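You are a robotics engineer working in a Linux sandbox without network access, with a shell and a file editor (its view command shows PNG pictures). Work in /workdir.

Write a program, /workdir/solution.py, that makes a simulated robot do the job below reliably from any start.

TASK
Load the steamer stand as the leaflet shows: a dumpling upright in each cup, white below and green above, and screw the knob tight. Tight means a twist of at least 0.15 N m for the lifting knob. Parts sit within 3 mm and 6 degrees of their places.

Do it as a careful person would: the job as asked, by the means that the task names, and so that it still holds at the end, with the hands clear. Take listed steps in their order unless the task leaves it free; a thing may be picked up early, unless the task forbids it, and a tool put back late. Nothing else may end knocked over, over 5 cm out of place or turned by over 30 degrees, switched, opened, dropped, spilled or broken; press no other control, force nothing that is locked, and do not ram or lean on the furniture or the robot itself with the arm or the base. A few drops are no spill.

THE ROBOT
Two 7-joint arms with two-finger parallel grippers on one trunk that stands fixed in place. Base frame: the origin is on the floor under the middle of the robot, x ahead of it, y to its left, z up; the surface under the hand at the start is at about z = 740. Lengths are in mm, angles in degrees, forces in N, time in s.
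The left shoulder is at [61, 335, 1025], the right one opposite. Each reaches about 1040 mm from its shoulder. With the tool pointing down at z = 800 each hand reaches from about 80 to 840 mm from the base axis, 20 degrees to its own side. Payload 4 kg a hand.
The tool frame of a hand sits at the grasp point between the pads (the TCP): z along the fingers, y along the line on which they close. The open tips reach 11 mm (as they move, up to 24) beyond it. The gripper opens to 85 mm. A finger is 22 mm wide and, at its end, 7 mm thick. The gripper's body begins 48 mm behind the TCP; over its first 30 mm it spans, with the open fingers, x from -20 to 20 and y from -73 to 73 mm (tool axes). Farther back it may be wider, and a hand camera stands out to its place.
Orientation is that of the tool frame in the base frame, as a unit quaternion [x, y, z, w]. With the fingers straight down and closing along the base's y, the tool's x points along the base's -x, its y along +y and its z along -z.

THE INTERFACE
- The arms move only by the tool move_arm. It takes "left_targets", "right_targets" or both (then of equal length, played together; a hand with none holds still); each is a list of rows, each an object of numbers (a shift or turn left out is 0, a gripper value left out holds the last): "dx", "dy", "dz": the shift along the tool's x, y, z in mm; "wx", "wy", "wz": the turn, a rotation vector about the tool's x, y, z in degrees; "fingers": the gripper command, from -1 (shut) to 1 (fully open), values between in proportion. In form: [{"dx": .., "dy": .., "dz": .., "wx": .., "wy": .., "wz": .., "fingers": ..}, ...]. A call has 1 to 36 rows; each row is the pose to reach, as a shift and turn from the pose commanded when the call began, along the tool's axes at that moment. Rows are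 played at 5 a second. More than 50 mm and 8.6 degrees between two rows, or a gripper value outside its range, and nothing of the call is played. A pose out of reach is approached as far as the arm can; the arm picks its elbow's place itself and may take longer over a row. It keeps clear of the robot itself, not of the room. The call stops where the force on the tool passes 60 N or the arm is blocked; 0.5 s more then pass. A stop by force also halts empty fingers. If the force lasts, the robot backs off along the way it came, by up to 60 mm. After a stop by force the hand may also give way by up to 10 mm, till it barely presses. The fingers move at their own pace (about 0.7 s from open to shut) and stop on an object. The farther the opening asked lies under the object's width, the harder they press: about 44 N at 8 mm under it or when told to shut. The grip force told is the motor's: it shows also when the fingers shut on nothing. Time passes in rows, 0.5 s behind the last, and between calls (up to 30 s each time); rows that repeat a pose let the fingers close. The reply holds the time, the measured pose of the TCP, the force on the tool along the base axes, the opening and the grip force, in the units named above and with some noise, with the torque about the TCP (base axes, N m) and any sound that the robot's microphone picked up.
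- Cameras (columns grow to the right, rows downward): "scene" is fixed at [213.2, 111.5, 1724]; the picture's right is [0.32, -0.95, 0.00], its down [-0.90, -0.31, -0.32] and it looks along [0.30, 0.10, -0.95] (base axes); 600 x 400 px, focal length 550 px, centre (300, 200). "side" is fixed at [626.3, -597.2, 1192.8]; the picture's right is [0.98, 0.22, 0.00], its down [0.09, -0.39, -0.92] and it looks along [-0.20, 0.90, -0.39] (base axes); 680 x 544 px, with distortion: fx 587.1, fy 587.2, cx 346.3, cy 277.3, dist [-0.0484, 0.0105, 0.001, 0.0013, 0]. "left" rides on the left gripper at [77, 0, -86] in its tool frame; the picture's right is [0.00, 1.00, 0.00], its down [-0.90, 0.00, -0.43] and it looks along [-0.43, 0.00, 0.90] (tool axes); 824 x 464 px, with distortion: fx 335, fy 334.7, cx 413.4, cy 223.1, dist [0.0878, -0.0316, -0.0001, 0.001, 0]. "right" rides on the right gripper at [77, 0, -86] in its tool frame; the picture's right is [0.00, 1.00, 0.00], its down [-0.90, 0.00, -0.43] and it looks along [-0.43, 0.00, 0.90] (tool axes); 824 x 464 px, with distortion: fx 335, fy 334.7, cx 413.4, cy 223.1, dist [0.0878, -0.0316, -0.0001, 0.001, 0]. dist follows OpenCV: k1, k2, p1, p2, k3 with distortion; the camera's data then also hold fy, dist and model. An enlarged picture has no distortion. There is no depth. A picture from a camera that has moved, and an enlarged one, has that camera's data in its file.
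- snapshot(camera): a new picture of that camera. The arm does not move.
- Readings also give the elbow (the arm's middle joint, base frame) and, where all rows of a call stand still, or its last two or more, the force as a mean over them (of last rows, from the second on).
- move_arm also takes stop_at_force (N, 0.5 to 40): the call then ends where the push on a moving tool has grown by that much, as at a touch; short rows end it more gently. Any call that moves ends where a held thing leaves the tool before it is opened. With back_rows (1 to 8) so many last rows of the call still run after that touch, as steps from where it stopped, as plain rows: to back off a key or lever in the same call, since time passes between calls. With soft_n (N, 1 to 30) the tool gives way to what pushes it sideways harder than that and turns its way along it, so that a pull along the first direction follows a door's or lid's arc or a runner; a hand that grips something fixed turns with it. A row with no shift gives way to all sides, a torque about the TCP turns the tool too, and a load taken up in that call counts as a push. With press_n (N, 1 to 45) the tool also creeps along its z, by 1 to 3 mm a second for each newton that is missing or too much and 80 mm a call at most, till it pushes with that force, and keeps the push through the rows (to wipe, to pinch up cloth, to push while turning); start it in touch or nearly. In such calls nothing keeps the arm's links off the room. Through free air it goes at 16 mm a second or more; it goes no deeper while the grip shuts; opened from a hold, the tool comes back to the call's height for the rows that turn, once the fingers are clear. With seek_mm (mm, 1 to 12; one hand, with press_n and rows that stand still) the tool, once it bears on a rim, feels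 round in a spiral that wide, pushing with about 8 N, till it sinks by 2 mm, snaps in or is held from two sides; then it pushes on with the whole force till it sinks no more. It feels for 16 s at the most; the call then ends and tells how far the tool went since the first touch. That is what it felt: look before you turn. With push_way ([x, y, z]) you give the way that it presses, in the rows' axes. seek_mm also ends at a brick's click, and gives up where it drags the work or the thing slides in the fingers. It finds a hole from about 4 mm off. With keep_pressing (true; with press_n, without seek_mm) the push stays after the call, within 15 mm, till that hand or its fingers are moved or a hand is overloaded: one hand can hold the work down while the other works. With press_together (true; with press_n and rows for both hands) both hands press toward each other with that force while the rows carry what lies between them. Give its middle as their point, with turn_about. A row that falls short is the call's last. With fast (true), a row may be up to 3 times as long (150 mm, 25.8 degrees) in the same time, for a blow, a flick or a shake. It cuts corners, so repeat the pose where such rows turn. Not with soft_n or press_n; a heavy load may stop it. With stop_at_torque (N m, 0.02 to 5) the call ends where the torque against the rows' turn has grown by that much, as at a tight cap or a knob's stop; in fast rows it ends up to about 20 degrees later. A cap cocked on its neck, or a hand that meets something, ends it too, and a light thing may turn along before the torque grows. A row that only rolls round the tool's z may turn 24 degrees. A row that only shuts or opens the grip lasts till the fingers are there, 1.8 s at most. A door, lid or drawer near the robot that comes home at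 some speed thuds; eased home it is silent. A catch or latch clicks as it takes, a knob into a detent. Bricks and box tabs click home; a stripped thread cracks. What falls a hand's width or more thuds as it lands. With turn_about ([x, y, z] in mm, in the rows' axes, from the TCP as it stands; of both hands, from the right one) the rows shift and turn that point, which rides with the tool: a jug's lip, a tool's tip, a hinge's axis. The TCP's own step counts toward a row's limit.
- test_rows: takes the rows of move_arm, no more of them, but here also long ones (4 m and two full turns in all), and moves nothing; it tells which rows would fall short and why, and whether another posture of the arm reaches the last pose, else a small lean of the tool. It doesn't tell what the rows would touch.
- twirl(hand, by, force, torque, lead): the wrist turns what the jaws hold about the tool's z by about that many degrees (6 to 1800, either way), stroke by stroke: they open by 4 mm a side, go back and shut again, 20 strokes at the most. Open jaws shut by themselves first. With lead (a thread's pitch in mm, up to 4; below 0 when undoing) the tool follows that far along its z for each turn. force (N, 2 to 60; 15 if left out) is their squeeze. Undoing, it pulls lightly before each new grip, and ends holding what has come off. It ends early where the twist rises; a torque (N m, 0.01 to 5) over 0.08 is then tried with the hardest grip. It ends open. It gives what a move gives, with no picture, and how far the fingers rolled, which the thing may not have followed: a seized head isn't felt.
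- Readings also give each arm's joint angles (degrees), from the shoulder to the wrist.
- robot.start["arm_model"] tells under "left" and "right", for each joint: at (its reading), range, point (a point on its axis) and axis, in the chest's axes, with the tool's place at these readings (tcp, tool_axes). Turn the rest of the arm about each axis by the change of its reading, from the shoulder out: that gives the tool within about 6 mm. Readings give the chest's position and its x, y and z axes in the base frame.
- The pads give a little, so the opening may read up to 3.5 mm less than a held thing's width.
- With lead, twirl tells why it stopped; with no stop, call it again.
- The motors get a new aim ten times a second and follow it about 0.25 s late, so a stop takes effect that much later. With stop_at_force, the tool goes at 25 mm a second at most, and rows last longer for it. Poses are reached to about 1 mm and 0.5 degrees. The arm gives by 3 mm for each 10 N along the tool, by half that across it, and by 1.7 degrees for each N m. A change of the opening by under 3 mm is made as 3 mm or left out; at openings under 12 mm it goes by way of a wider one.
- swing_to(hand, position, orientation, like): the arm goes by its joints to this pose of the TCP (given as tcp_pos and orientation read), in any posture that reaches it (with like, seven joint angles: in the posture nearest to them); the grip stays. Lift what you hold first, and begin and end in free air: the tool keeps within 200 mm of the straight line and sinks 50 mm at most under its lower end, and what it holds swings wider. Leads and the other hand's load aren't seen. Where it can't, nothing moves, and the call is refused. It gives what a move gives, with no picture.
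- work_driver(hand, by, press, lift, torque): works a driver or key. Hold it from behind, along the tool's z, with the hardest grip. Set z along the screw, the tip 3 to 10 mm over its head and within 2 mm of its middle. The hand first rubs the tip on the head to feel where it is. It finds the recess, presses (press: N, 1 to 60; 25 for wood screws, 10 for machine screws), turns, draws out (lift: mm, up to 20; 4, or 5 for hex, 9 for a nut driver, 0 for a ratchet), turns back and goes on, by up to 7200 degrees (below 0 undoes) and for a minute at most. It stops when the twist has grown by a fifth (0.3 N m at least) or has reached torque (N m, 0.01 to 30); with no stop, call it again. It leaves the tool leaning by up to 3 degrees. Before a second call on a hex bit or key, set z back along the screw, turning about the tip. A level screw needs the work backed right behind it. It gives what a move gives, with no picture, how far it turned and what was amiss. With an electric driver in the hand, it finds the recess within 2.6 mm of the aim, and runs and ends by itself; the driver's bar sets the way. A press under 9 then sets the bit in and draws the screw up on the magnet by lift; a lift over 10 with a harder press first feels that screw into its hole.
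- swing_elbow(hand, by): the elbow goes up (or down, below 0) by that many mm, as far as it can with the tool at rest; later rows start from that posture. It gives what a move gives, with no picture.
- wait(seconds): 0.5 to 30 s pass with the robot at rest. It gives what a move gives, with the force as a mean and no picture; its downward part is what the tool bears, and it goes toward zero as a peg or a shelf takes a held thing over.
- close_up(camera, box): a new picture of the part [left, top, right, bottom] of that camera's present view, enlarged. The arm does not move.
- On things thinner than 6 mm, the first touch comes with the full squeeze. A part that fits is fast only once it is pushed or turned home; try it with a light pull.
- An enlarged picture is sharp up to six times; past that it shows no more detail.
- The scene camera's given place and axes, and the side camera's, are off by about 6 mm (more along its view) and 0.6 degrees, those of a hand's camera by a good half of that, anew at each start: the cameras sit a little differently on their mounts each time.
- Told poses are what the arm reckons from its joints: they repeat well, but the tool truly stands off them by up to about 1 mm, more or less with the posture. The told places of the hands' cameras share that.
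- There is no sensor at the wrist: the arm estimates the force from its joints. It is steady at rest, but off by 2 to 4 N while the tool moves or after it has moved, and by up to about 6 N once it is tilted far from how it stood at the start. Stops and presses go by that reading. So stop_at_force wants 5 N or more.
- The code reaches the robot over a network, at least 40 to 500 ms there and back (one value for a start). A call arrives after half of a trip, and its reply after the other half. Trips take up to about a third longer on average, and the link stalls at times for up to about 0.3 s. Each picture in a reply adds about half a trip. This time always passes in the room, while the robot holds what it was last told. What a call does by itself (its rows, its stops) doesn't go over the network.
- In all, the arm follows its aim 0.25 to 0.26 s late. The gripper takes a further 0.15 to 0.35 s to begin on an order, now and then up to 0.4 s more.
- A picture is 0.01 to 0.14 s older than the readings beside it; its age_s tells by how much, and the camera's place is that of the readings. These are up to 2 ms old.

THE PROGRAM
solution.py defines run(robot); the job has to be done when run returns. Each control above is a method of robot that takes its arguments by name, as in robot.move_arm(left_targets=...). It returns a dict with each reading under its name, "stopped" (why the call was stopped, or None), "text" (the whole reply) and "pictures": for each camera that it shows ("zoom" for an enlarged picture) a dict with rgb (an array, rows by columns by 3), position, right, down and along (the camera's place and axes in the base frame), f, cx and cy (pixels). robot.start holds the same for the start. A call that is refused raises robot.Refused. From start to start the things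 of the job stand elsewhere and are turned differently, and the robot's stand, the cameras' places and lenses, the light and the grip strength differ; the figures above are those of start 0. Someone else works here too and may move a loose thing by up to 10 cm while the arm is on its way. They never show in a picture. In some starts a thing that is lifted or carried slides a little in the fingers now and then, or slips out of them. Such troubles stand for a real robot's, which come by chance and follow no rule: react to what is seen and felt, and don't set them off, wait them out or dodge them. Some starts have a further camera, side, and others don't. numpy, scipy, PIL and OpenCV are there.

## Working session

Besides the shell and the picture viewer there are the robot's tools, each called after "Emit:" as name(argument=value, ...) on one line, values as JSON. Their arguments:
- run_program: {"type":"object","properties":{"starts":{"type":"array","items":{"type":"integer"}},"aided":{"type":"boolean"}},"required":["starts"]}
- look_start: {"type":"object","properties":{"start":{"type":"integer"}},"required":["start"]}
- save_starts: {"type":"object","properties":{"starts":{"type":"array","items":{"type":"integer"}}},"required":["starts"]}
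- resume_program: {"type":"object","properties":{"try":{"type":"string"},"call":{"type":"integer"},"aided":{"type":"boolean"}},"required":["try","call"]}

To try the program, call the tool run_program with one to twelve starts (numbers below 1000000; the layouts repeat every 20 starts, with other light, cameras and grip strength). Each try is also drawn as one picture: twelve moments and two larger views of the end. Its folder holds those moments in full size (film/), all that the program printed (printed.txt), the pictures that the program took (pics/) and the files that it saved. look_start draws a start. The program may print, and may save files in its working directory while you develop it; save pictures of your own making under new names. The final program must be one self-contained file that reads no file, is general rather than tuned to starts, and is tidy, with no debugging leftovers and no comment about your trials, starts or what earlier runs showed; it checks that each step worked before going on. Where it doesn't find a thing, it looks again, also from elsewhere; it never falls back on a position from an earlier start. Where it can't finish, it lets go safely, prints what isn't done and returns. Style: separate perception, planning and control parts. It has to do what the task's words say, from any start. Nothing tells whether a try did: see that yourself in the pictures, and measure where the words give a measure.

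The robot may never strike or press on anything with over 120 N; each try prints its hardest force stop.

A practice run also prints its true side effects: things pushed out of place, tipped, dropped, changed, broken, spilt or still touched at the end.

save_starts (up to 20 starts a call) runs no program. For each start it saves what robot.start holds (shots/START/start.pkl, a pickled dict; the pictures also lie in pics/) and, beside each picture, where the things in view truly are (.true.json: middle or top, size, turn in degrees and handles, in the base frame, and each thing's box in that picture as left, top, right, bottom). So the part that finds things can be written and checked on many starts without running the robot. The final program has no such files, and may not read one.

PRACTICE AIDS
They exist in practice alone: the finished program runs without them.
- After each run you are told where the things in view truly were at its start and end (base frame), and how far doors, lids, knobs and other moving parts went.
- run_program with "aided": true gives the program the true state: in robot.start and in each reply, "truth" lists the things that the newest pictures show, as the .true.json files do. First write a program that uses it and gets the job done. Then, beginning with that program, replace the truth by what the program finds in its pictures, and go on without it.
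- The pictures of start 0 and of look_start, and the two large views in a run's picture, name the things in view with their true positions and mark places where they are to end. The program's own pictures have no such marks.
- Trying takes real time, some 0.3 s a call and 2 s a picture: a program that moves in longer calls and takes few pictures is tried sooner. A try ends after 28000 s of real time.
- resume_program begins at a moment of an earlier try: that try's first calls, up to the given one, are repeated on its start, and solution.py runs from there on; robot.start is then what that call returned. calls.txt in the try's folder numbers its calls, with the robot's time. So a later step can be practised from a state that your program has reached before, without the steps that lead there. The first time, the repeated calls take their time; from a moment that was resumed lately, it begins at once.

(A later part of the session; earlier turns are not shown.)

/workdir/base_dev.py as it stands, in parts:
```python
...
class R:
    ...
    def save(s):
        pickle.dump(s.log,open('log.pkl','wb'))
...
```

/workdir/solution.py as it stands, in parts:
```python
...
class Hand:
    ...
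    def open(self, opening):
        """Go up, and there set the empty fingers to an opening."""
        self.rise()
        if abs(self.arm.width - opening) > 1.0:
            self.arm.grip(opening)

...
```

View /workdir/runs/047_start3002/film.png

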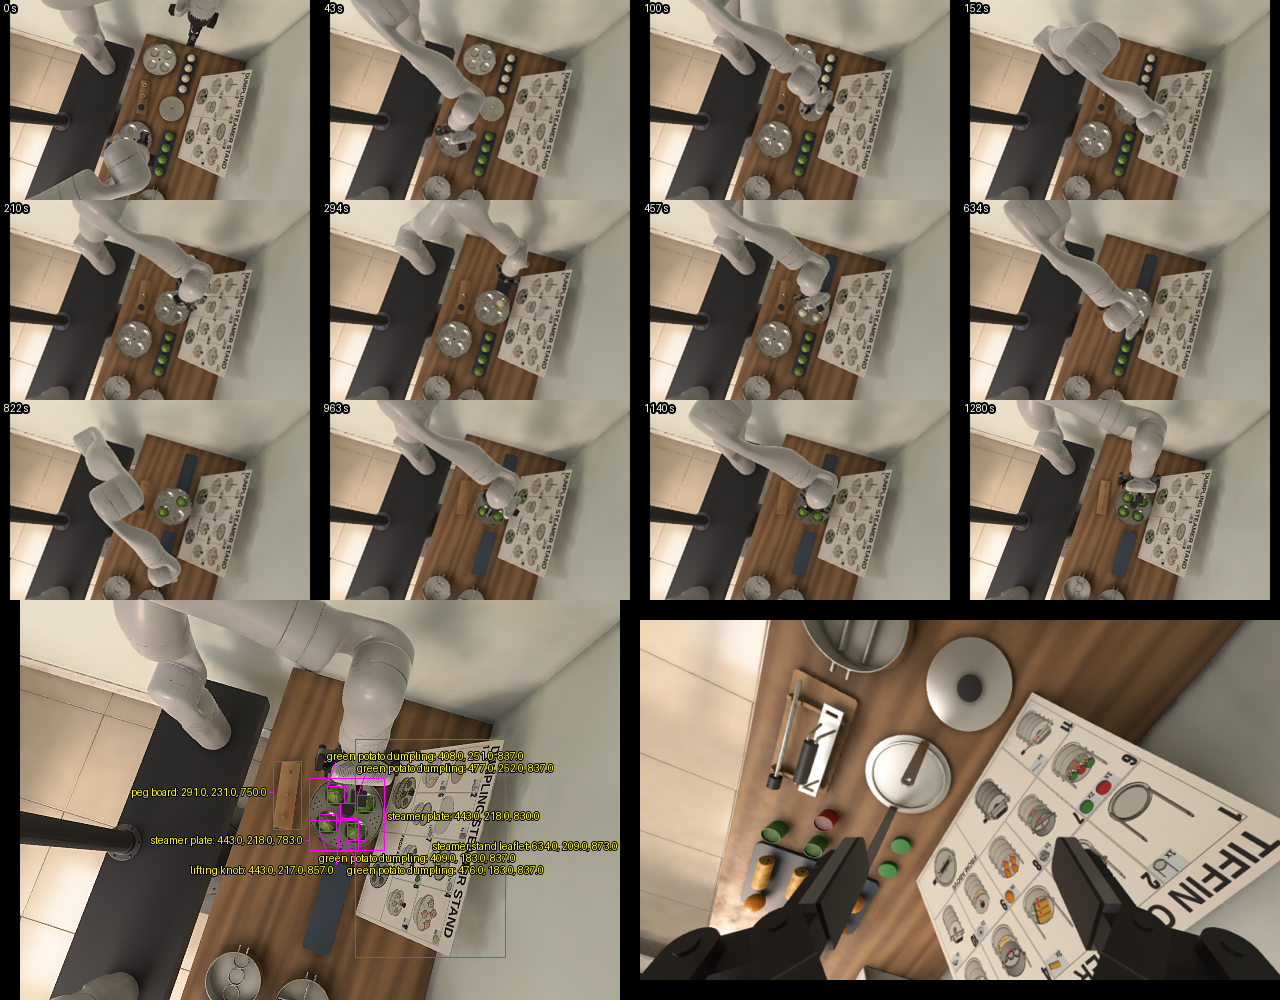

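Emit:
run_program(starts=[1010,2011,3012,4013,5014,6015,7016,8017,9018,10019], aided=false)

```text
start 1010: the program ran to its end; ended at 1142 s after 658 calls; force stops 0; side effects: none; picture: runs/048_start1010/film.png
truly, at the start (base frame, mm): steamer stand middle [435.0, 165.0, 793.0], turned -90.0 degrees; short sleeve middle [297.0, 269.0, 758.0], turned -96.0 degrees; steamer plate middle [327.0, 425.0, 751.0], turned 70.0 degrees; white potato dumpling middle [484.0, 439.0, 763.0], turned -90.0 degrees; white potato dumpling middle [484.0, 383.0, 763.0], turned -53.0 degrees; white potato dumpling middle [484.0, 327.0, 763.0], turned -16.0 degrees; white potato dumpling middle [484.0, 271.0, 763.0], turned 21.0 degrees; long sleeve middle [291.0, 212.0, 765.0], turned -96.0 degrees; steamer plate middle [329.0, -62.0, 751.0], turned -101.0 degrees; green potato dumpling middle [484.0, 59.0, 763.0], turned -90.0 degrees; green potato dumpling middle [484.0, 3.0, 763.0], turned -53.0 degrees; green potato dumpling middle [484.0, -53.0, 763.0], turned -16.0 degrees; green potato dumpling middle [484.0, -109.0, 763.0], turned 21.0 degrees; lifting knob middle [284.0, 154.0, 773.0], turned -96.0 degrees; white dumpling board middle [484.0, 355.0, 744.0], turned -90.0 degrees; steamer stand leaflet middle [637.0, 170.0, 873.0], turned -89.0 degrees
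truly, at the end (base frame, mm): steamer stand middle [435.0, 165.0, 793.0], turned -91.0 degrees; short sleeve middle [435.0, 165.0, 762.0], turned 149.0 degrees; steamer plate middle [435.0, 166.0, 783.0], turned 89.0 degrees; white potato dumpling middle [400.0, 132.0, 790.0], turned 88.0 degrees; white potato dumpling middle [470.0, 199.0, 790.0], turned 5.0 degrees; long sleeve middle [435.0, 165.0, 802.0], turned -153.0 degrees; steamer plate middle [435.0, 166.0, 830.0], turned -91.0 degrees; green potato dumpling middle [469.0, 200.0, 837.0], turned 14.0 degrees; green potato dumpling middle [400.0, 133.0, 837.0], turned 52.0 degrees; green potato dumpling middle [468.0, 130.0, 837.0], turned -1.0 degrees; green potato dumpling middle [402.0, 200.0, 837.0], turned 21.0 degrees; lifting knob middle [435.0, 165.0, 857.0], turned -122.0 degrees; steamer stand leaflet middle [637.0, 170.0, 873.0], turned -89.0 degrees; peg board middle [290.0, 212.0, 750.0], turned -96.0 degrees; white dumpling board middle [484.0, 355.0, 744.0], turned -90.0 degrees; tiffin lid middle [468.0, -448.0, 749.0], turned -90.0 degrees
The short sleeve is in place.
The plate is in place.
The white dumpling is in place.
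The white dumpling is in place.
The white dumpling is in place.
The white dumpling is in place.
The long sleeve is in place.
The plate is in place.
The green dumpling is in place.
The green dumpling is in place.
The green dumpling is in place.
The green dumpling is in place.
The knob is in place.
The knob is tight.

start 2011: the program ran to its end; ended at 1251 s after 594 calls; force stops 0; side effects: none; picture: runs/048_start2011/film.png
truly, at the start (base frame, mm): steamer stand middle [535.0, 165.0, 793.0], turned -90.0 degrees; short sleeve middle [415.0, 230.0, 758.0], turned -90.0 degrees; steamer plate middle [418.0, 405.0, 751.0], turned -96.0 degrees; white potato dumpling middle [584.0, 455.0, 763.0], turned -90.0 degrees; white potato dumpling middle [583.0, 399.0, 763.0], turned -53.0 degrees; white potato dumpling middle [583.0, 343.0, 763.0], turned -16.0 degrees; white potato dumpling middle [583.0, 287.0, 763.0], turned 21.0 degrees; long sleeve middle [415.0, 172.0, 765.0], turned -90.0 degrees; steamer plate middle [447.0, -75.0, 751.0], turned -99.0 degrees; green potato dumpling middle [604.0, 20.0, 763.0], turned -91.0 degrees; green potato dumpling middle [603.0, -36.0, 763.0], turned -54.0 degrees; green potato dumpling middle [602.0, -92.0, 763.0], turned -17.0 degrees; green potato dumpling middle [602.0, -148.0, 763.0], turned 20.0 degrees; lifting knob middle [416.0, 114.0, 773.0], turned -90.0 degrees; peg board middle [415.0, 172.0, 750.0], turned -90.0 degrees; white dumpling board middle [583.0, 371.0, 744.0], turned -90.0 degrees
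truly, at the end (base frame, mm): steamer stand middle [535.0, 165.0, 793.0], turned -90.0 degrees; short sleeve middle [535.0, 165.0, 762.0], turned -99.0 degrees; steamer plate middle [535.0, 166.0, 783.0], turned -91.0 degrees; white potato dumpling middle [501.0, 200.0, 790.0], turned -75.0 degrees; white potato dumpling middle [569.0, 131.0, 790.0], turned -158.0 degrees; white potato dumpling middle [501.0, 132.0, 790.0], turned -31.0 degrees; white potato dumpling middle [570.0, 200.0, 790.0], turned 5.0 degrees; long sleeve middle [535.0, 166.0, 802.0], turned -45.0 degrees; steamer plate middle [535.0, 165.0, 830.0], turned -90.0 degrees; green potato dumpling middle [570.0, 199.0, 837.0], turned 14.0 degrees; green potato dumpling middle [501.0, 131.0, 837.0], turned 51.0 degrees; green potato dumpling middle [568.0, 130.0, 837.0], turned -2.0 degrees; green potato dumpling middle [501.0, 199.0, 837.0], turned 20.0 degrees; lifting knob middle [535.0, 165.0, 857.0], turned -121.0 degrees; steamer stand leaflet middle [752.0, 192.0, 873.0], turned -90.0 degrees; peg board middle [415.0, 172.0, 750.0], turned -90.0 degrees
The short sleeve is in place.
The plate is in place.
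The white dumpling is in place.
The white dumpling is in place.
The white dumpling is in place.
The white dumpling is in place.
The long sleeve is in place.
Trouble: the plate is not where it was.
The plate is in place.
The green dumpling is in place.
The green dumpling is in place.
The green dumpling is in place.
The green dumpling is in place.
The knob is in place.
The knob is tight.

start 3012: the program ran to its end; ended at 1161 s after 633 calls; force stops 0; side effects: none; picture: runs/048_start3012/film.png
truly, at the start (base frame, mm): steamer stand middle [535.0, 165.0, 793.0], turned -90.0 degrees; short sleeve middle [423.0, 237.0, 758.0], turned -88.0 degrees; steamer plate middle [405.0, 395.0, 751.0], turned -90.0 degrees; white potato dumpling middle [578.0, 457.0, 763.0], turned -92.0 degrees; white potato dumpling middle [576.0, 401.0, 763.0], turned -55.0 degrees; white potato dumpling middle [573.0, 345.0, 763.0], turned -18.0 degrees; white potato dumpling middle [571.0, 289.0, 763.0], turned 19.0 degrees; long sleeve middle [425.0, 180.0, 765.0], turned -88.0 degrees; steamer plate middle [415.0, -86.0, 751.0], turned -92.0 degrees; green potato dumpling middle [574.0, 47.0, 763.0], turned -87.0 degrees; green potato dumpling middle [577.0, -9.0, 763.0], turned -50.0 degrees; green potato dumpling middle [580.0, -65.0, 763.0], turned -13.0 degrees; green potato dumpling middle [583.0, -120.0, 763.0], turned 24.0 degrees; lifting knob middle [427.0, 122.0, 773.0], turned -88.0 degrees; white dumpling board middle [574.0, 373.0, 744.0], turned -92.0 degrees; peg board middle [425.0, 180.0, 750.0], turned -88.0 degrees
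truly, at the end (base frame, mm): steamer stand middle [535.0, 165.0, 793.0], turned -90.0 degrees; short sleeve middle [535.0, 166.0, 762.0], turned -88.0 degrees; steamer plate middle [536.0, 165.0, 783.0], turned -90.0 degrees; white potato dumpling middle [500.0, 200.0, 790.0], turned -78.0 degrees; white potato dumpling middle [569.0, 130.0, 790.0], turned -160.0 degrees; white potato dumpling middle [500.0, 131.0, 790.0], turned -33.0 degrees; white potato dumpling middle [569.0, 199.0, 790.0], turned 3.0 degrees; long sleeve middle [535.0, 165.0, 802.0], turned -89.0 degrees; steamer plate middle [535.0, 165.0, 830.0], turned -91.0 degrees; green potato dumpling middle [570.0, 198.0, 837.0], turned 18.0 degrees; green potato dumpling middle [500.0, 130.0, 837.0], turned 56.0 degrees; green potato dumpling middle [569.0, 130.0, 837.0], turned 1.0 degrees; green potato dumpling middle [501.0, 199.0, 837.0], turned 8.0 degrees; lifting knob middle [535.0, 165.0, 857.0], turned 27.0 degrees; steamer stand leaflet middle [741.0, 147.0, 873.0], turned -92.0 degrees; peg board middle [425.0, 179.0, 750.0], turned -88.0 degrees
The short sleeve is in place.
The plate is in place.
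The white dumpling is in place.
The white dumpling is in place.
The white dumpling is in place.
The white dumpling is in place.
The long sleeve is in place.
The plate is in place.
The green dumpling is in place.
The green dumpling is in place.
The green dumpling is in place.
Trouble: the green dumpling is not where it was.
The green dumpling is in place.
The knob is in place.
The knob is tight.

start 4013: the program ran to its end; ended at 1256 s after 602 calls; force stops 0; side effects: none; picture: runs/048_start4013/film.png
truly, at the start (base frame, mm): steamer stand middle [427.0, 162.0, 793.0], turned -91.0 degrees; short sleeve middle [272.0, 209.0, 758.0], turned -86.0 degrees; steamer plate middle [335.0, 393.0, 751.0], turned -88.0 degrees; white potato dumpling middle [484.0, 439.0, 763.0], turned -90.0 degrees; white potato dumpling middle [484.0, 383.0, 763.0], turned -53.0 degrees; white potato dumpling middle [484.0, 327.0, 763.0], turned -16.0 degrees; white potato dumpling middle [484.0, 271.0, 763.0], turned 21.0 degrees; long sleeve middle [276.0, 151.0, 765.0], turned -86.0 degrees; steamer plate middle [328.0, -49.0, 751.0], turned -100.0 degrees; green potato dumpling middle [487.0, 19.0, 763.0], turned -93.0 degrees; green potato dumpling middle [485.0, -37.0, 763.0], turned -56.0 degrees; green potato dumpling middle [482.0, -93.0, 763.0], turned -19.0 degrees; green potato dumpling middle [480.0, -149.0, 763.0], turned 18.0 degrees; lifting knob middle [280.0, 93.0, 773.0], turned -86.0 degrees; white dumpling board middle [484.0, 355.0, 744.0], turned -90.0 degrees; green dumpling board middle [483.0, -65.0, 744.0], turned -93.0 degrees
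truly, at the end (base frame, mm): steamer stand middle [426.0, 160.0, 793.0], turned -94.0 degrees; short sleeve middle [426.0, 160.0, 762.0], turned 168.0 degrees; steamer plate middle [425.0, 161.0, 783.0], turned -94.0 degrees; white potato dumpling middle [393.0, 197.0, 790.0], turned -142.0 degrees; white potato dumpling middle [456.0, 124.0, 790.0], turned -161.0 degrees; white potato dumpling middle [388.0, 129.0, 790.0], turned 86.0 degrees; white potato dumpling middle [461.0, 192.0, 790.0], turned 2.0 degrees; long sleeve middle [425.0, 160.0, 802.0], turned -45.0 degrees; steamer plate middle [426.0, 160.0, 830.0], turned -94.0 degrees; green potato dumpling middle [462.0, 191.0, 837.0], turned 8.0 degrees; green potato dumpling middle [389.0, 128.0, 837.0], turned 46.0 degrees; green potato dumpling middle [457.0, 123.0, 837.0], turned -6.0 degrees; green potato dumpling middle [394.0, 195.0, 837.0], turned 15.0 degrees; lifting knob middle [426.0, 160.0, 857.0], turned -111.0 degrees; steamer stand leaflet middle [640.0, 150.0, 873.0], turned -89.0 degrees; peg board middle [276.0, 151.0, 750.0], turned -86.0 degrees
The short sleeve is in place.
The plate is in place.
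The white dumpling is in place.
The white dumpling is in place.
The white dumpling is in place.
Trouble: the white dumpling is not where it was.
The white dumpling is in place.
The long sleeve is in place.
The plate is in place.
The green dumpling is in place.
The green dumpling is in place.
The green dumpling is in place.
The green dumpling is in place.
The knob is in place.
The knob is tight.

start 5014: the program ran to its end; ended at 1104 s after 576 calls; force stops 0; side effects: none; picture: runs/048_start5014/film.png
truly, at the start (base frame, mm): steamer stand middle [412.0, 263.0, 793.0], turned -89.0 degrees; short sleeve middle [264.0, 334.0, 758.0], turned -88.0 degrees; steamer plate middle [322.0, 478.0, 751.0], turned 94.0 degrees; white potato dumpling middle [490.0, 551.0, 763.0], turned -91.0 degrees; white potato dumpling middle [489.0, 495.0, 763.0], turned -54.0 degrees; white potato dumpling middle [488.0, 439.0, 763.0], turned -17.0 degrees; white potato dumpling middle [487.0, 383.0, 763.0], turned 20.0 degrees; long sleeve middle [266.0, 276.0, 765.0], turned -88.0 degrees; steamer plate middle [331.0, 70.0, 751.0], turned -85.0 degrees; green potato dumpling middle [476.0, 157.0, 763.0], turned -84.0 degrees; green potato dumpling middle [481.0, 101.0, 763.0], turned -47.0 degrees; green potato dumpling middle [487.0, 45.0, 763.0], turned -10.0 degrees; green potato dumpling middle [492.0, -10.0, 763.0], turned 27.0 degrees; lifting knob middle [268.0, 218.0, 773.0], turned -88.0 degrees; green dumpling board middle [484.0, 73.0, 744.0], turned -84.0 degrees; steamer stand leaflet middle [649.0, 265.0, 873.0], turned -90.0 degrees
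truly, at the end (base frame, mm): steamer stand middle [412.0, 263.0, 793.0], turned -89.0 degrees; short sleeve middle [412.0, 264.0, 762.0], turned 42.0 degrees; steamer plate middle [412.0, 264.0, 783.0], turned 90.0 degrees; white potato dumpling middle [377.0, 298.0, 790.0], turned -77.0 degrees; white potato dumpling middle [446.0, 230.0, 790.0], turned -159.0 degrees; white potato dumpling middle [379.0, 230.0, 790.0], turned -31.0 degrees; white potato dumpling middle [446.0, 297.0, 790.0], turned 4.0 degrees; long sleeve middle [412.0, 264.0, 802.0], turned -89.0 degrees; steamer plate middle [413.0, 263.0, 830.0], turned -90.0 degrees; green potato dumpling middle [446.0, 297.0, 837.0], turned 5.0 degrees; green potato dumpling middle [378.0, 229.0, 837.0], turned 42.0 degrees; green potato dumpling middle [447.0, 229.0, 837.0], turned -10.0 degrees; green potato dumpling middle [378.0, 297.0, 837.0], turned 27.0 degrees; lifting knob middle [412.0, 263.0, 857.0], turned 160.0 degrees; peg board middle [267.0, 276.0, 750.0], turned -88.0 degrees; tiffin leaflet middle [649.0, -520.0, 873.0], turned -90.0 degrees
The short sleeve is in place.
The plate is in place.
The white dumpling is in place.
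The white dumpling is in place.
The white dumpling is in place.
The white dumpling is in place.
The long sleeve is in place.
The plate is in place.
The green dumpling is in place.
The green dumpling is in place.
The green dumpling is in place.
The green dumpling is in place.
The knob is in place.
The knob is tight.

start 6015: the program ran to its end; ended at 1166 s after 655 calls; force stops 0; side effects: none; picture: runs/048_start6015/film.png
truly, at the start (base frame, mm): steamer stand middle [423.0, 163.0, 793.0], turned -91.0 degrees; short sleeve middle [258.0, 208.0, 758.0], turned -93.0 degrees; steamer plate middle [336.0, 352.0, 751.0], turned -93.0 degrees; white potato dumpling middle [484.0, 439.0, 763.0], turned -90.0 degrees; white potato dumpling middle [484.0, 383.0, 763.0], turned -53.0 degrees; white potato dumpling middle [484.0, 327.0, 763.0], turned -16.0 degrees; white potato dumpling middle [484.0, 271.0, 763.0], turned 21.0 degrees; long sleeve middle [255.0, 151.0, 765.0], turned -93.0 degrees; steamer plate middle [333.0, -50.0, 751.0], turned -91.0 degrees; green potato dumpling middle [484.0, 59.0, 763.0], turned -90.0 degrees; green potato dumpling middle [484.0, 3.0, 763.0], turned -53.0 degrees; green potato dumpling middle [484.0, -53.0, 763.0], turned -16.0 degrees; green potato dumpling middle [484.0, -109.0, 763.0], turned 21.0 degrees; lifting knob middle [252.0, 93.0, 773.0], turned -93.0 degrees; green dumpling board middle [484.0, -25.0, 744.0], turned -90.0 degrees; three well tin middle [310.0, -265.0, 764.0], turned -90.0 degrees
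truly, at the end (base frame, mm): steamer stand middle [423.0, 163.0, 793.0], turned -91.0 degrees; short sleeve middle [423.0, 162.0, 762.0], turned 33.0 degrees; steamer plate middle [423.0, 162.0, 783.0], turned -90.0 degrees; white potato dumpling middle [389.0, 195.0, 790.0], turned -45.0 degrees; white potato dumpling middle [457.0, 127.0, 790.0], turned -157.0 degrees; white potato dumpling middle [388.0, 128.0, 790.0], turned 90.0 degrees; white potato dumpling middle [458.0, 197.0, 790.0], turned 5.0 degrees; long sleeve middle [424.0, 163.0, 802.0], turned -78.0 degrees; steamer plate middle [424.0, 162.0, 830.0], turned -90.0 degrees; green potato dumpling middle [457.0, 195.0, 837.0], turned 16.0 degrees; green potato dumpling middle [389.0, 128.0, 837.0], turned 52.0 degrees; green potato dumpling middle [458.0, 128.0, 837.0], turned 0.0 degrees; green potato dumpling middle [389.0, 196.0, 837.0], turned 22.0 degrees; lifting knob middle [423.0, 163.0, 857.0], turned -101.0 degrees; steamer stand leaflet middle [632.0, 165.0, 873.0], turned -90.0 degrees; white dumpling board middle [484.0, 355.0, 744.0], turned -90.0 degrees
The short sleeve is in place.
The plate is in place.
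The white dumpling is in place.
The white dumpling is in place.
The white dumpling is in place.
The white dumpling is in place.
The long sleeve is in place.
The plate is in place.
The green dumpling is in place.
The green dumpling is in place.
The green dumpling is in place.
The green dumpling is in place.
The knob is in place.
The knob is tight.

start 7016: the program ran to its end; ended at 1052 s after 595 calls; force stops 0; side effects: none; picture: runs/048_start7016/film.png
truly, at the start (base frame, mm): steamer stand middle [435.0, 165.0, 793.0], turned -90.0 degrees; short sleeve middle [291.0, 219.0, 758.0], turned -95.0 degrees; steamer plate middle [319.0, 391.0, 751.0], turned 103.0 degrees; white potato dumpling middle [491.0, 464.0, 763.0], turned -87.0 degrees; white potato dumpling middle [493.0, 408.0, 763.0], turned -50.0 degrees; white potato dumpling middle [496.0, 352.0, 763.0], turned -13.0 degrees; white potato dumpling middle [498.0, 296.0, 763.0], turned 24.0 degrees; long sleeve middle [286.0, 161.0, 765.0], turned -95.0 degrees; steamer plate middle [334.0, -76.0, 751.0], turned -91.0 degrees; green potato dumpling middle [485.0, 61.0, 763.0], turned -86.0 degrees; green potato dumpling middle [489.0, 5.0, 763.0], turned -49.0 degrees; green potato dumpling middle [494.0, -51.0, 763.0], turned -12.0 degrees; green potato dumpling middle [498.0, -107.0, 763.0], turned 25.0 degrees; lifting knob middle [281.0, 103.0, 773.0], turned -95.0 degrees; white dumpling board middle [495.0, 380.0, 744.0], turned -87.0 degrees; green dumpling board middle [492.0, -23.0, 744.0], turned -86.0 degrees
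truly, at the end (base frame, mm): steamer stand middle [435.0, 165.0, 793.0], turned -90.0 degrees; short sleeve middle [435.0, 165.0, 762.0], turned 5.0 degrees; steamer plate middle [435.0, 166.0, 783.0], turned 90.0 degrees; white potato dumpling middle [401.0, 201.0, 790.0], turned -43.0 degrees; white potato dumpling middle [469.0, 132.0, 790.0], turned -154.0 degrees; white potato dumpling middle [400.0, 131.0, 790.0], turned -29.0 degrees; white potato dumpling middle [470.0, 200.0, 790.0], turned 8.0 degrees; long sleeve middle [435.0, 165.0, 802.0], turned -34.0 degrees; steamer plate middle [435.0, 165.0, 830.0], turned -90.0 degrees; green potato dumpling middle [470.0, 199.0, 837.0], turned 20.0 degrees; green potato dumpling middle [401.0, 131.0, 837.0], turned 41.0 degrees; green potato dumpling middle [469.0, 131.0, 837.0], turned -11.0 degrees; green potato dumpling middle [402.0, 199.0, 837.0], turned 26.0 degrees; lifting knob middle [435.0, 165.0, 857.0], turned -103.0 degrees; steamer stand leaflet middle [648.0, 114.0, 873.0], turned -91.0 degrees; peg board middle [286.0, 162.0, 750.0], turned -95.0 degrees
The short sleeve is in place.
The plate is in place.
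The white dumpling is in place.
The white dumpling is in place.
The white dumpling is in place.
The white dumpling is in place.
The long sleeve is in place.
The plate is in place.
The green dumpling is in place.
The green dumpling is in place.
The green dumpling is in place.
The green dumpling is in place.
The knob is in place.
The knob is tight.

start 8017: the program ran to its end; ended at 1061 s after 597 calls; force stops 0; side effects: none; picture: runs/048_start8017/film.png
truly, at the start (base frame, mm): steamer stand middle [485.0, 165.0, 793.0], turned -90.0 degrees; short sleeve middle [365.0, 212.0, 758.0], turned -105.0 degrees; steamer plate middle [357.0, 388.0, 751.0], turned -86.0 degrees; white potato dumpling middle [527.0, 440.0, 763.0], turned -89.0 degrees; white potato dumpling middle [528.0, 384.0, 763.0], turned -52.0 degrees; white potato dumpling middle [529.0, 328.0, 763.0], turned -15.0 degrees; white potato dumpling middle [530.0, 272.0, 763.0], turned 22.0 degrees; long sleeve middle [349.0, 156.0, 765.0], turned -105.0 degrees; steamer plate middle [371.0, -49.0, 751.0], turned -95.0 degrees; green potato dumpling middle [541.0, 41.0, 763.0], turned -98.0 degrees; green potato dumpling middle [533.0, -14.0, 763.0], turned -61.0 degrees; green potato dumpling middle [526.0, -70.0, 763.0], turned -24.0 degrees; green potato dumpling middle [519.0, -125.0, 763.0], turned 13.0 degrees; lifting knob middle [334.0, 100.0, 773.0], turned -105.0 degrees; green dumpling board middle [530.0, -42.0, 744.0], turned -98.0 degrees; three well tin middle [360.0, -265.0, 764.0], turned -90.0 degrees
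truly, at the end (base frame, mm): steamer stand middle [485.0, 165.0, 793.0], turned -90.0 degrees; short sleeve middle [485.0, 165.0, 762.0], turned -104.0 degrees; steamer plate middle [485.0, 166.0, 783.0], turned -90.0 degrees; white potato dumpling middle [451.0, 199.0, 790.0], turned -44.0 degrees; white potato dumpling middle [519.0, 131.0, 790.0], turned -156.0 degrees; white potato dumpling middle [451.0, 131.0, 790.0], turned 90.0 degrees; white potato dumpling middle [519.0, 200.0, 790.0], turned 6.0 degrees; long sleeve middle [486.0, 165.0, 802.0], turned -90.0 degrees; steamer plate middle [485.0, 166.0, 830.0], turned -90.0 degrees; green potato dumpling middle [519.0, 199.0, 837.0], turned 7.0 degrees; green potato dumpling middle [451.0, 132.0, 837.0], turned 44.0 degrees; green potato dumpling middle [519.0, 131.0, 837.0], turned -8.0 degrees; green potato dumpling middle [452.0, 199.0, 837.0], turned 13.0 degrees; lifting knob middle [485.0, 165.0, 857.0], turned -100.0 degrees; steamer stand leaflet middle [699.0, 165.0, 873.0], turned -90.0 degrees; peg board middle [349.0, 156.0, 750.0], turned -105.0 degrees
The short sleeve is in place.
The plate is in place.
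The white dumpling is in place.
The white dumpling is in place.
The white dumpling is in place.
The white dumpling is in place.
The long sleeve is in place.
The plate is in place.
The green dumpling is in place.
The green dumpling is in place.
The green dumpling is in place.
The green dumpling is in place.
The knob is in place.
The knob is tight.

start 9018: the program ran to its end; ended at 1073 s after 598 calls; force stops 0; side effects: none; picture: runs/048_start9018/film.png
truly, at the start (base frame, mm): steamer stand middle [529.0, 166.0, 793.0], turned -87.0 degrees; short sleeve middle [406.0, 233.0, 758.0], turned -90.0 degrees; steamer plate middle [430.0, 400.0, 751.0], turned 26.0 degrees; white potato dumpling middle [584.0, 439.0, 763.0], turned -90.0 degrees; white potato dumpling middle [584.0, 383.0, 763.0], turned -53.0 degrees; white potato dumpling middle [584.0, 327.0, 763.0], turned -16.0 degrees; white potato dumpling middle [584.0, 271.0, 763.0], turned 21.0 degrees; long sleeve middle [406.0, 175.0, 765.0], turned -90.0 degrees; steamer plate middle [428.0, -43.0, 751.0], turned 174.0 degrees; green potato dumpling middle [584.0, 59.0, 763.0], turned -90.0 degrees; green potato dumpling middle [584.0, 3.0, 763.0], turned -53.0 degrees; green potato dumpling middle [584.0, -53.0, 763.0], turned -16.0 degrees; green potato dumpling middle [584.0, -109.0, 763.0], turned 21.0 degrees; lifting knob middle [407.0, 117.0, 773.0], turned -90.0 degrees; white dumpling board middle [584.0, 355.0, 744.0], turned -90.0 degrees; green dumpling board middle [584.0, -25.0, 744.0], turned -90.0 degrees
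truly, at the end (base frame, mm): steamer stand middle [529.0, 165.0, 793.0], turned -87.0 degrees; short sleeve middle [528.0, 166.0, 762.0], turned -87.0 degrees; steamer plate middle [529.0, 166.0, 783.0], turned 0.0 degrees; white potato dumpling middle [496.0, 200.0, 790.0], turned -45.0 degrees; white potato dumpling middle [563.0, 132.0, 790.0], turned -158.0 degrees; white potato dumpling middle [495.0, 133.0, 790.0], turned 90.0 degrees; white potato dumpling middle [563.0, 200.0, 790.0], turned 5.0 degrees; long sleeve middle [528.0, 165.0, 802.0], turned -45.0 degrees; steamer plate middle [529.0, 165.0, 830.0], turned 180.0 degrees; green potato dumpling middle [564.0, 199.0, 837.0], turned 15.0 degrees; green potato dumpling middle [495.0, 132.0, 837.0], turned 52.0 degrees; green potato dumpling middle [563.0, 132.0, 837.0], turned -1.0 degrees; green potato dumpling middle [496.0, 199.0, 837.0], turned 21.0 degrees; lifting knob middle [529.0, 165.0, 857.0], turned -128.0 degrees; steamer stand leaflet middle [744.0, 181.0, 873.0], turned -89.0 degrees; peg board middle [406.0, 175.0, 750.0], turned -90.0 degrees
The short sleeve is in place.
The plate is in place.
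The white dumpling is in place.
The white dumpling is in place.
The white dumpling is in place.
The white dumpling is in place.
The long sleeve is in place.
The plate is in place.
The green dumpling is in place.
The green dumpling is in place.
The green dumpling is in place.
The green dumpling is in place.
The knob is in place.
The knob is tight.

start 10019: the program ran to its end; ended at 1289 s after 676 calls; force stops 0; side effects: none; picture: runs/048_start10019/film.png
truly, at the start (base frame, mm): steamer stand middle [435.0, 165.0, 793.0], turned -90.0 degrees; short sleeve middle [308.0, 222.0, 758.0], turned -111.0 degrees; steamer plate middle [335.0, 404.0, 751.0], turned -91.0 degrees; white potato dumpling middle [484.0, 439.0, 763.0], turned -90.0 degrees; white potato dumpling middle [484.0, 383.0, 763.0], turned -53.0 degrees; white potato dumpling middle [484.0, 327.0, 763.0], turned -16.0 degrees; white potato dumpling middle [484.0, 271.0, 763.0], turned 21.0 degrees; long sleeve middle [287.0, 168.0, 765.0], turned -111.0 degrees; steamer plate middle [332.0, -30.0, 751.0], turned -87.0 degrees; green potato dumpling middle [484.0, 51.0, 763.0], turned -91.0 degrees; green potato dumpling middle [483.0, -5.0, 763.0], turned -54.0 degrees; green potato dumpling middle [482.0, -61.0, 763.0], turned -17.0 degrees; green potato dumpling middle [481.0, -117.0, 763.0], turned 20.0 degrees; lifting knob middle [267.0, 113.0, 773.0], turned -111.0 degrees; white dumpling board middle [484.0, 355.0, 744.0], turned -90.0 degrees; green dumpling board middle [483.0, -33.0, 744.0], turned -91.0 degrees
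truly, at the end (base frame, mm): steamer stand middle [435.0, 165.0, 793.0], turned -90.0 degrees; short sleeve middle [435.0, 165.0, 762.0], turned -110.0 degrees; steamer plate middle [435.0, 165.0, 783.0], turned -90.0 degrees; white potato dumpling middle [401.0, 199.0, 790.0], turned -45.0 degrees; white potato dumpling middle [469.0, 131.0, 790.0], turned -157.0 degrees; white potato dumpling middle [400.0, 131.0, 790.0], turned 90.0 degrees; white potato dumpling middle [468.0, 200.0, 790.0], turned 5.0 degrees; long sleeve middle [435.0, 165.0, 802.0], turned -126.0 degrees; steamer plate middle [435.0, 165.0, 830.0], turned -90.0 degrees; green potato dumpling middle [470.0, 200.0, 837.0], turned 14.0 degrees; green potato dumpling middle [402.0, 132.0, 837.0], turned 52.0 degrees; green potato dumpling middle [469.0, 131.0, 837.0], turned -1.0 degrees; green potato dumpling middle [402.0, 199.0, 837.0], turned 20.0 degrees; lifting knob middle [435.0, 165.0, 857.0], turned -84.0 degrees; steamer stand leaflet middle [633.0, 157.0, 873.0], turned -89.0 degrees; peg board middle [287.0, 167.0, 750.0], turned -111.0 degrees
The short sleeve is in place.
The plate is in place.
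The white dumpling is in place.
The white dumpling is in place.
The white dumpling is in place.
The white dumpling is in place.
The long sleeve is in place.
The plate is in place.
The green dumpling is in place.
The green dumpling is in place.
The green dumpling is in place.
The green dumpling is in place.
Trouble: the knob slipped out of the fingers.
The knob is in place.
The knob is tight.
```

```bash
cd /workdir && md5sum solution.py runs/048_start*/solution.py | awk '{print $1}' | sort | uniq -c; for d in runs/048_start*; do echo "== $d"; grep -i twirl $d/calls.txt | tail -2 | cut -c1-300; done; ls runs/048_start1010/film; ls runs/048_start1010/pics | wc -l
```

```text
     11 5be2e10f2ae3298d6b7c1eced9f5baf8
== runs/048_start10019
663 1233.7 s twirl
666 1257.8 s twirl
== runs/048_start1010
645 1087.8 s twirl
648 1112.2 s twirl
== runs/048_start2011
581 1193.6 s twirl
584 1219.0 s twirl
== runs/048_start3012
620 1107.6 s twirl
623 1131.8 s twirl
== runs/048_start4013
589 1199.1 s twirl
592 1223.9 s twirl
== runs/048_start5014
563 1048.1 s twirl
566 1072.4 s twirl
== runs/048_start6015
642 1111.7 s twirl
645 1135.6 s twirl
== runs/048_start7016
582 998.5 s twirl
585 1022.2 s twirl
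== runs/048_start8017
584 1008.4 s twirl
587 1032.0 s twirl
== runs/048_start9018
585 1019.5 s twirl
588 1043.7 s twirl
00_0s.png
01_46s.png
02_91s.png
03_140s.png
04_194s.png
05_270s.png
06_376s.png
07_524s.png
08_723s.png
09_854s.png
10_1006s.png
11_1142s.png
232
```

View /workdir/runs/048_start1010/film.png

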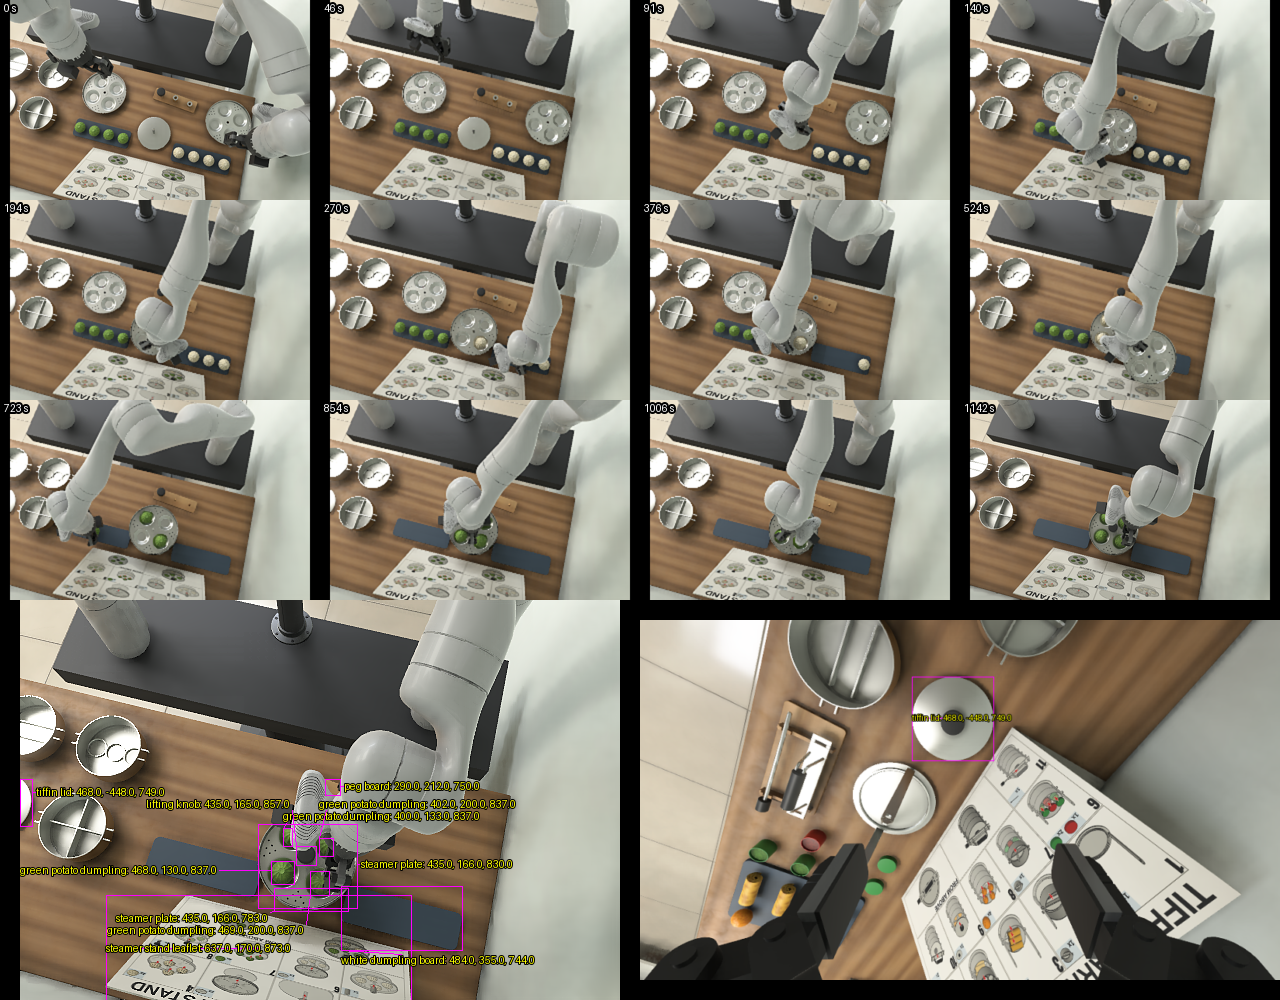

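```bash
cd /workdir && d=runs/048_start1010; awk '$2>400 && $2<560' $d/calls.txt | grep -v move_arm | head -40; ls $d/pics | grep png | tr '\n' ' '; echo; grep -n -i "torque\|TIGHT" solution.py | head -30
```

```text
274 401.0 s wait
275 402.0 s wait
276 403.1 s wait
277 404.1 s wait
278 405.2 s wait
279 406.2 s wait
280 407.3 s wait
281 408.4 s wait
282 409.4 s wait
284 411.8 s wait
286 414.2 s wait
287 415.3 s wait
288 416.3 s wait
289 417.4 s wait
290 418.4 s wait
291 419.5 s wait
292 420.5 s wait
293 421.6 s wait
294 422.7 s wait
295 423.7 s wait
297 427.1 s close_up
298 432.0 s swing_to
299 432.1 s snapshot
300 432.2 s close_up
303 439.3 s wait
305 442.0 s snapshot
307 444.8 s wait
308 452.4 s swing_to
309 452.4 s close_up
311 456.6 s close_up
313 458.8 s close_up
315 461.6 s wait
317 465.1 s close_up
318 469.8 s swing_to
319 469.9 s snapshot
320 470.1 s close_up
321 471.9 s swing_to
327 485.7 s wait
329 487.9 s snapshot
330 488.1 s close_up
000_left.png 000_right.png 000_scene.png 000_side.png 007_left.png 009_left.png 012_left.png 014_left.png 016_left.png 019_left.png 021_left.png 025_left.png 028_left.png 030_left.png 033_left.png 039_zoom.png 043_zoom.png 046_zoom.png 051_zoom.png 054_left.png 055_zoom.png 064_left.png 065_zoom.png 069_left.png 072_left.png 074_left.png 079_left.png 082_left.png 084_left.png 088_left.png 094_left.png 099_zoom.png 101_zoom.png 104_zoom.png 135_zoom.png 137_left.png 148_zoom.png 154_left.png 159_zoom.png 161_zoom.png 163_zoom.png 215_zoom.png 218_left.png 219_zoom.png 224_left.png 228_zoom.png 232_zoom.png 234_zoom.png 278_zoom.png 280_left.png 290_zoom.png 297_left.png 301_zoom.png 303_zoom.png 305_zoom.png 335_zoom.png 337_left.png 338_zoom.png 344_left.png 348_zoom.png 350_zoom.png 352_zoom.png 356_zoom.png 359_left.png 360_zoom.png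 369_left.png 370_zoom.png 375_left.png 379_left.png 381_left.png 383_left.png 387_left.png 391_left.png 393_left.png 396_left.png 401_left.png 405_zoom.png 407_zoom.png 409_zoom.png 438_zoom.png 441_left.png 442_zoom.png 447_left.png 451_zoom.png 453_zoom.png 455_zoom.png 498_zoom.png 500_left.png 510_zoom.png 515_left.png 519_zoom.png 522_zoom.png 524_zoom.png 573_zoom.png 575_left.png 576_zoom.png 581_left.png 585_zoom.png 588_zoom.png 590_zoom.png 618_zoom.png 620_left.png 621_zoom.png 627_left.png 631_zoom.png 635_zoom.png 637_zoom.png 641_zoom.png 643_left.png 644_zoom.png 651_left.png 652_zoom.png 654_left.png 707_left.png 709_left.png 713_left.png 
1:"""Load the dumpling steamer stand in the leaflet's order and tighten its knob.
1469:    def twirl(self, angle, torque):
1470:        return self._done(self.robot.twirl(hand=self.side, by=angle, force=15, torque=torque, lead=THREAD_PITCH))
1902:    STROKE, TIGHTENING_TORQUE = 150.0, 0.24
1912:        self.up_to_date, self.tight, self.vain_hunts = True, False, 0
1921:            elif not self.tight:
1922:                self.insist(self.tighten)
1946:        undone = [f"fit the {kind.name}" for kind in self.world.remaining] + ["tighten the knob"] * (not self.tight)
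2119:    def tighten(self, _attempt):
2120:        """Screw the knob down, stroke by stroke, till it takes the torque; then see that it is down."""
2128:            stopped = self.arm.twirl(self.STROKE, self.TIGHTENING_TORQUE)
2132:        if self.scout.knob_height(knob) > PLACE_TOLERANCE or "torque" not in (stopped or ""):
2133:            raise Mishap("the knob is not tight")
2135:        self.tight = True
2136:        print("The knob is tight.")
```

```bash
cd /workdir && python3 - <<'E'
from PIL import Image
d='runs/048_start1010/pics/'
names=['337_left.png','338_zoom.png','359_left.png','360_zoom.png']
ims=[Image.open(d+n).convert('RGB') for n in names]
W,H=640,400
out=Image.new('RGB',(2*W,2*H))
for i,im in enumerate(ims):
    im.thumbnail((W,H)); out.paste(im,((i%2)*W,(i//2)*H))
out.save('/tmp/chk1010.png')
E
sed -n 2115,2144p solution.py
```

```text
            raise Mishap(f"the {kind.name} does not go over the post")

    # ----- The knob -----

    def tighten(self, _attempt):
        """Screw the knob down, stroke by stroke, till it takes the torque; then see that it is down."""
        hand, knob = self.hand, next(part for part in self.world.fitted if part.kind is KNOB)
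        hand.open(KNOB.opening)
        self.scout.check_stand(hand.look_from(self.plan.knob_pinch(knob)))
        start = self.plan.knob_pinch(knob)
        hand.go(start)
        hand.lower(start)
        for _ in range(math.ceil(1.15 * 360.0 * THREAD_LENGTH / THREAD_PITCH / self.STROKE)):
            stopped = self.arm.twirl(self.STROKE, self.TIGHTENING_TORQUE)
            if stopped:
                break
            hand.move(pose(self.arm.pose[:3, 3], start[:3, :3]))
        if self.scout.knob_height(knob) > PLACE_TOLERANCE or "torque" not in (stopped or ""):
            raise Mishap("the knob is not tight")
        self.scout.check_cups()
        self.tight = True
        print("The knob is tight.")


def run(robot):
    job = Job(robot)
    try:
        job.run()
    except Failure as failure:
        job.give_up(failure)
```

View /tmp/chk1010.png

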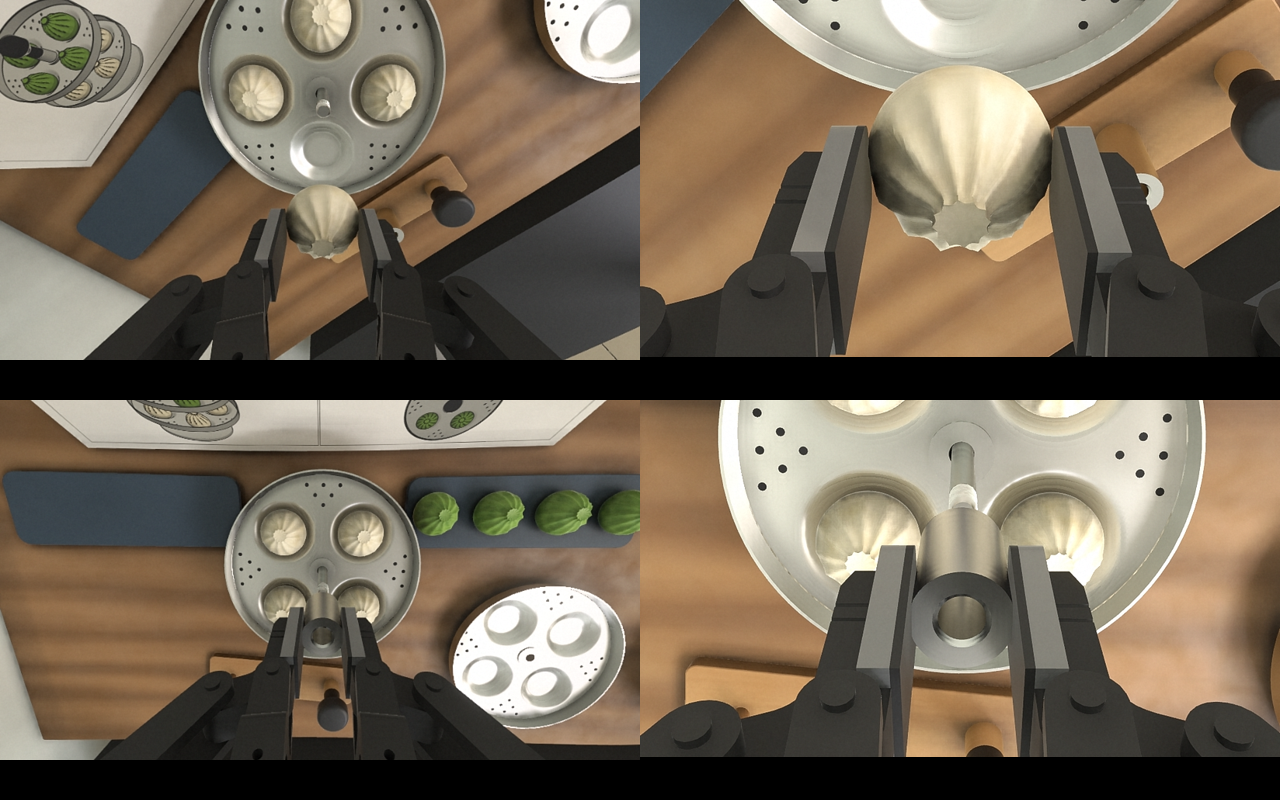

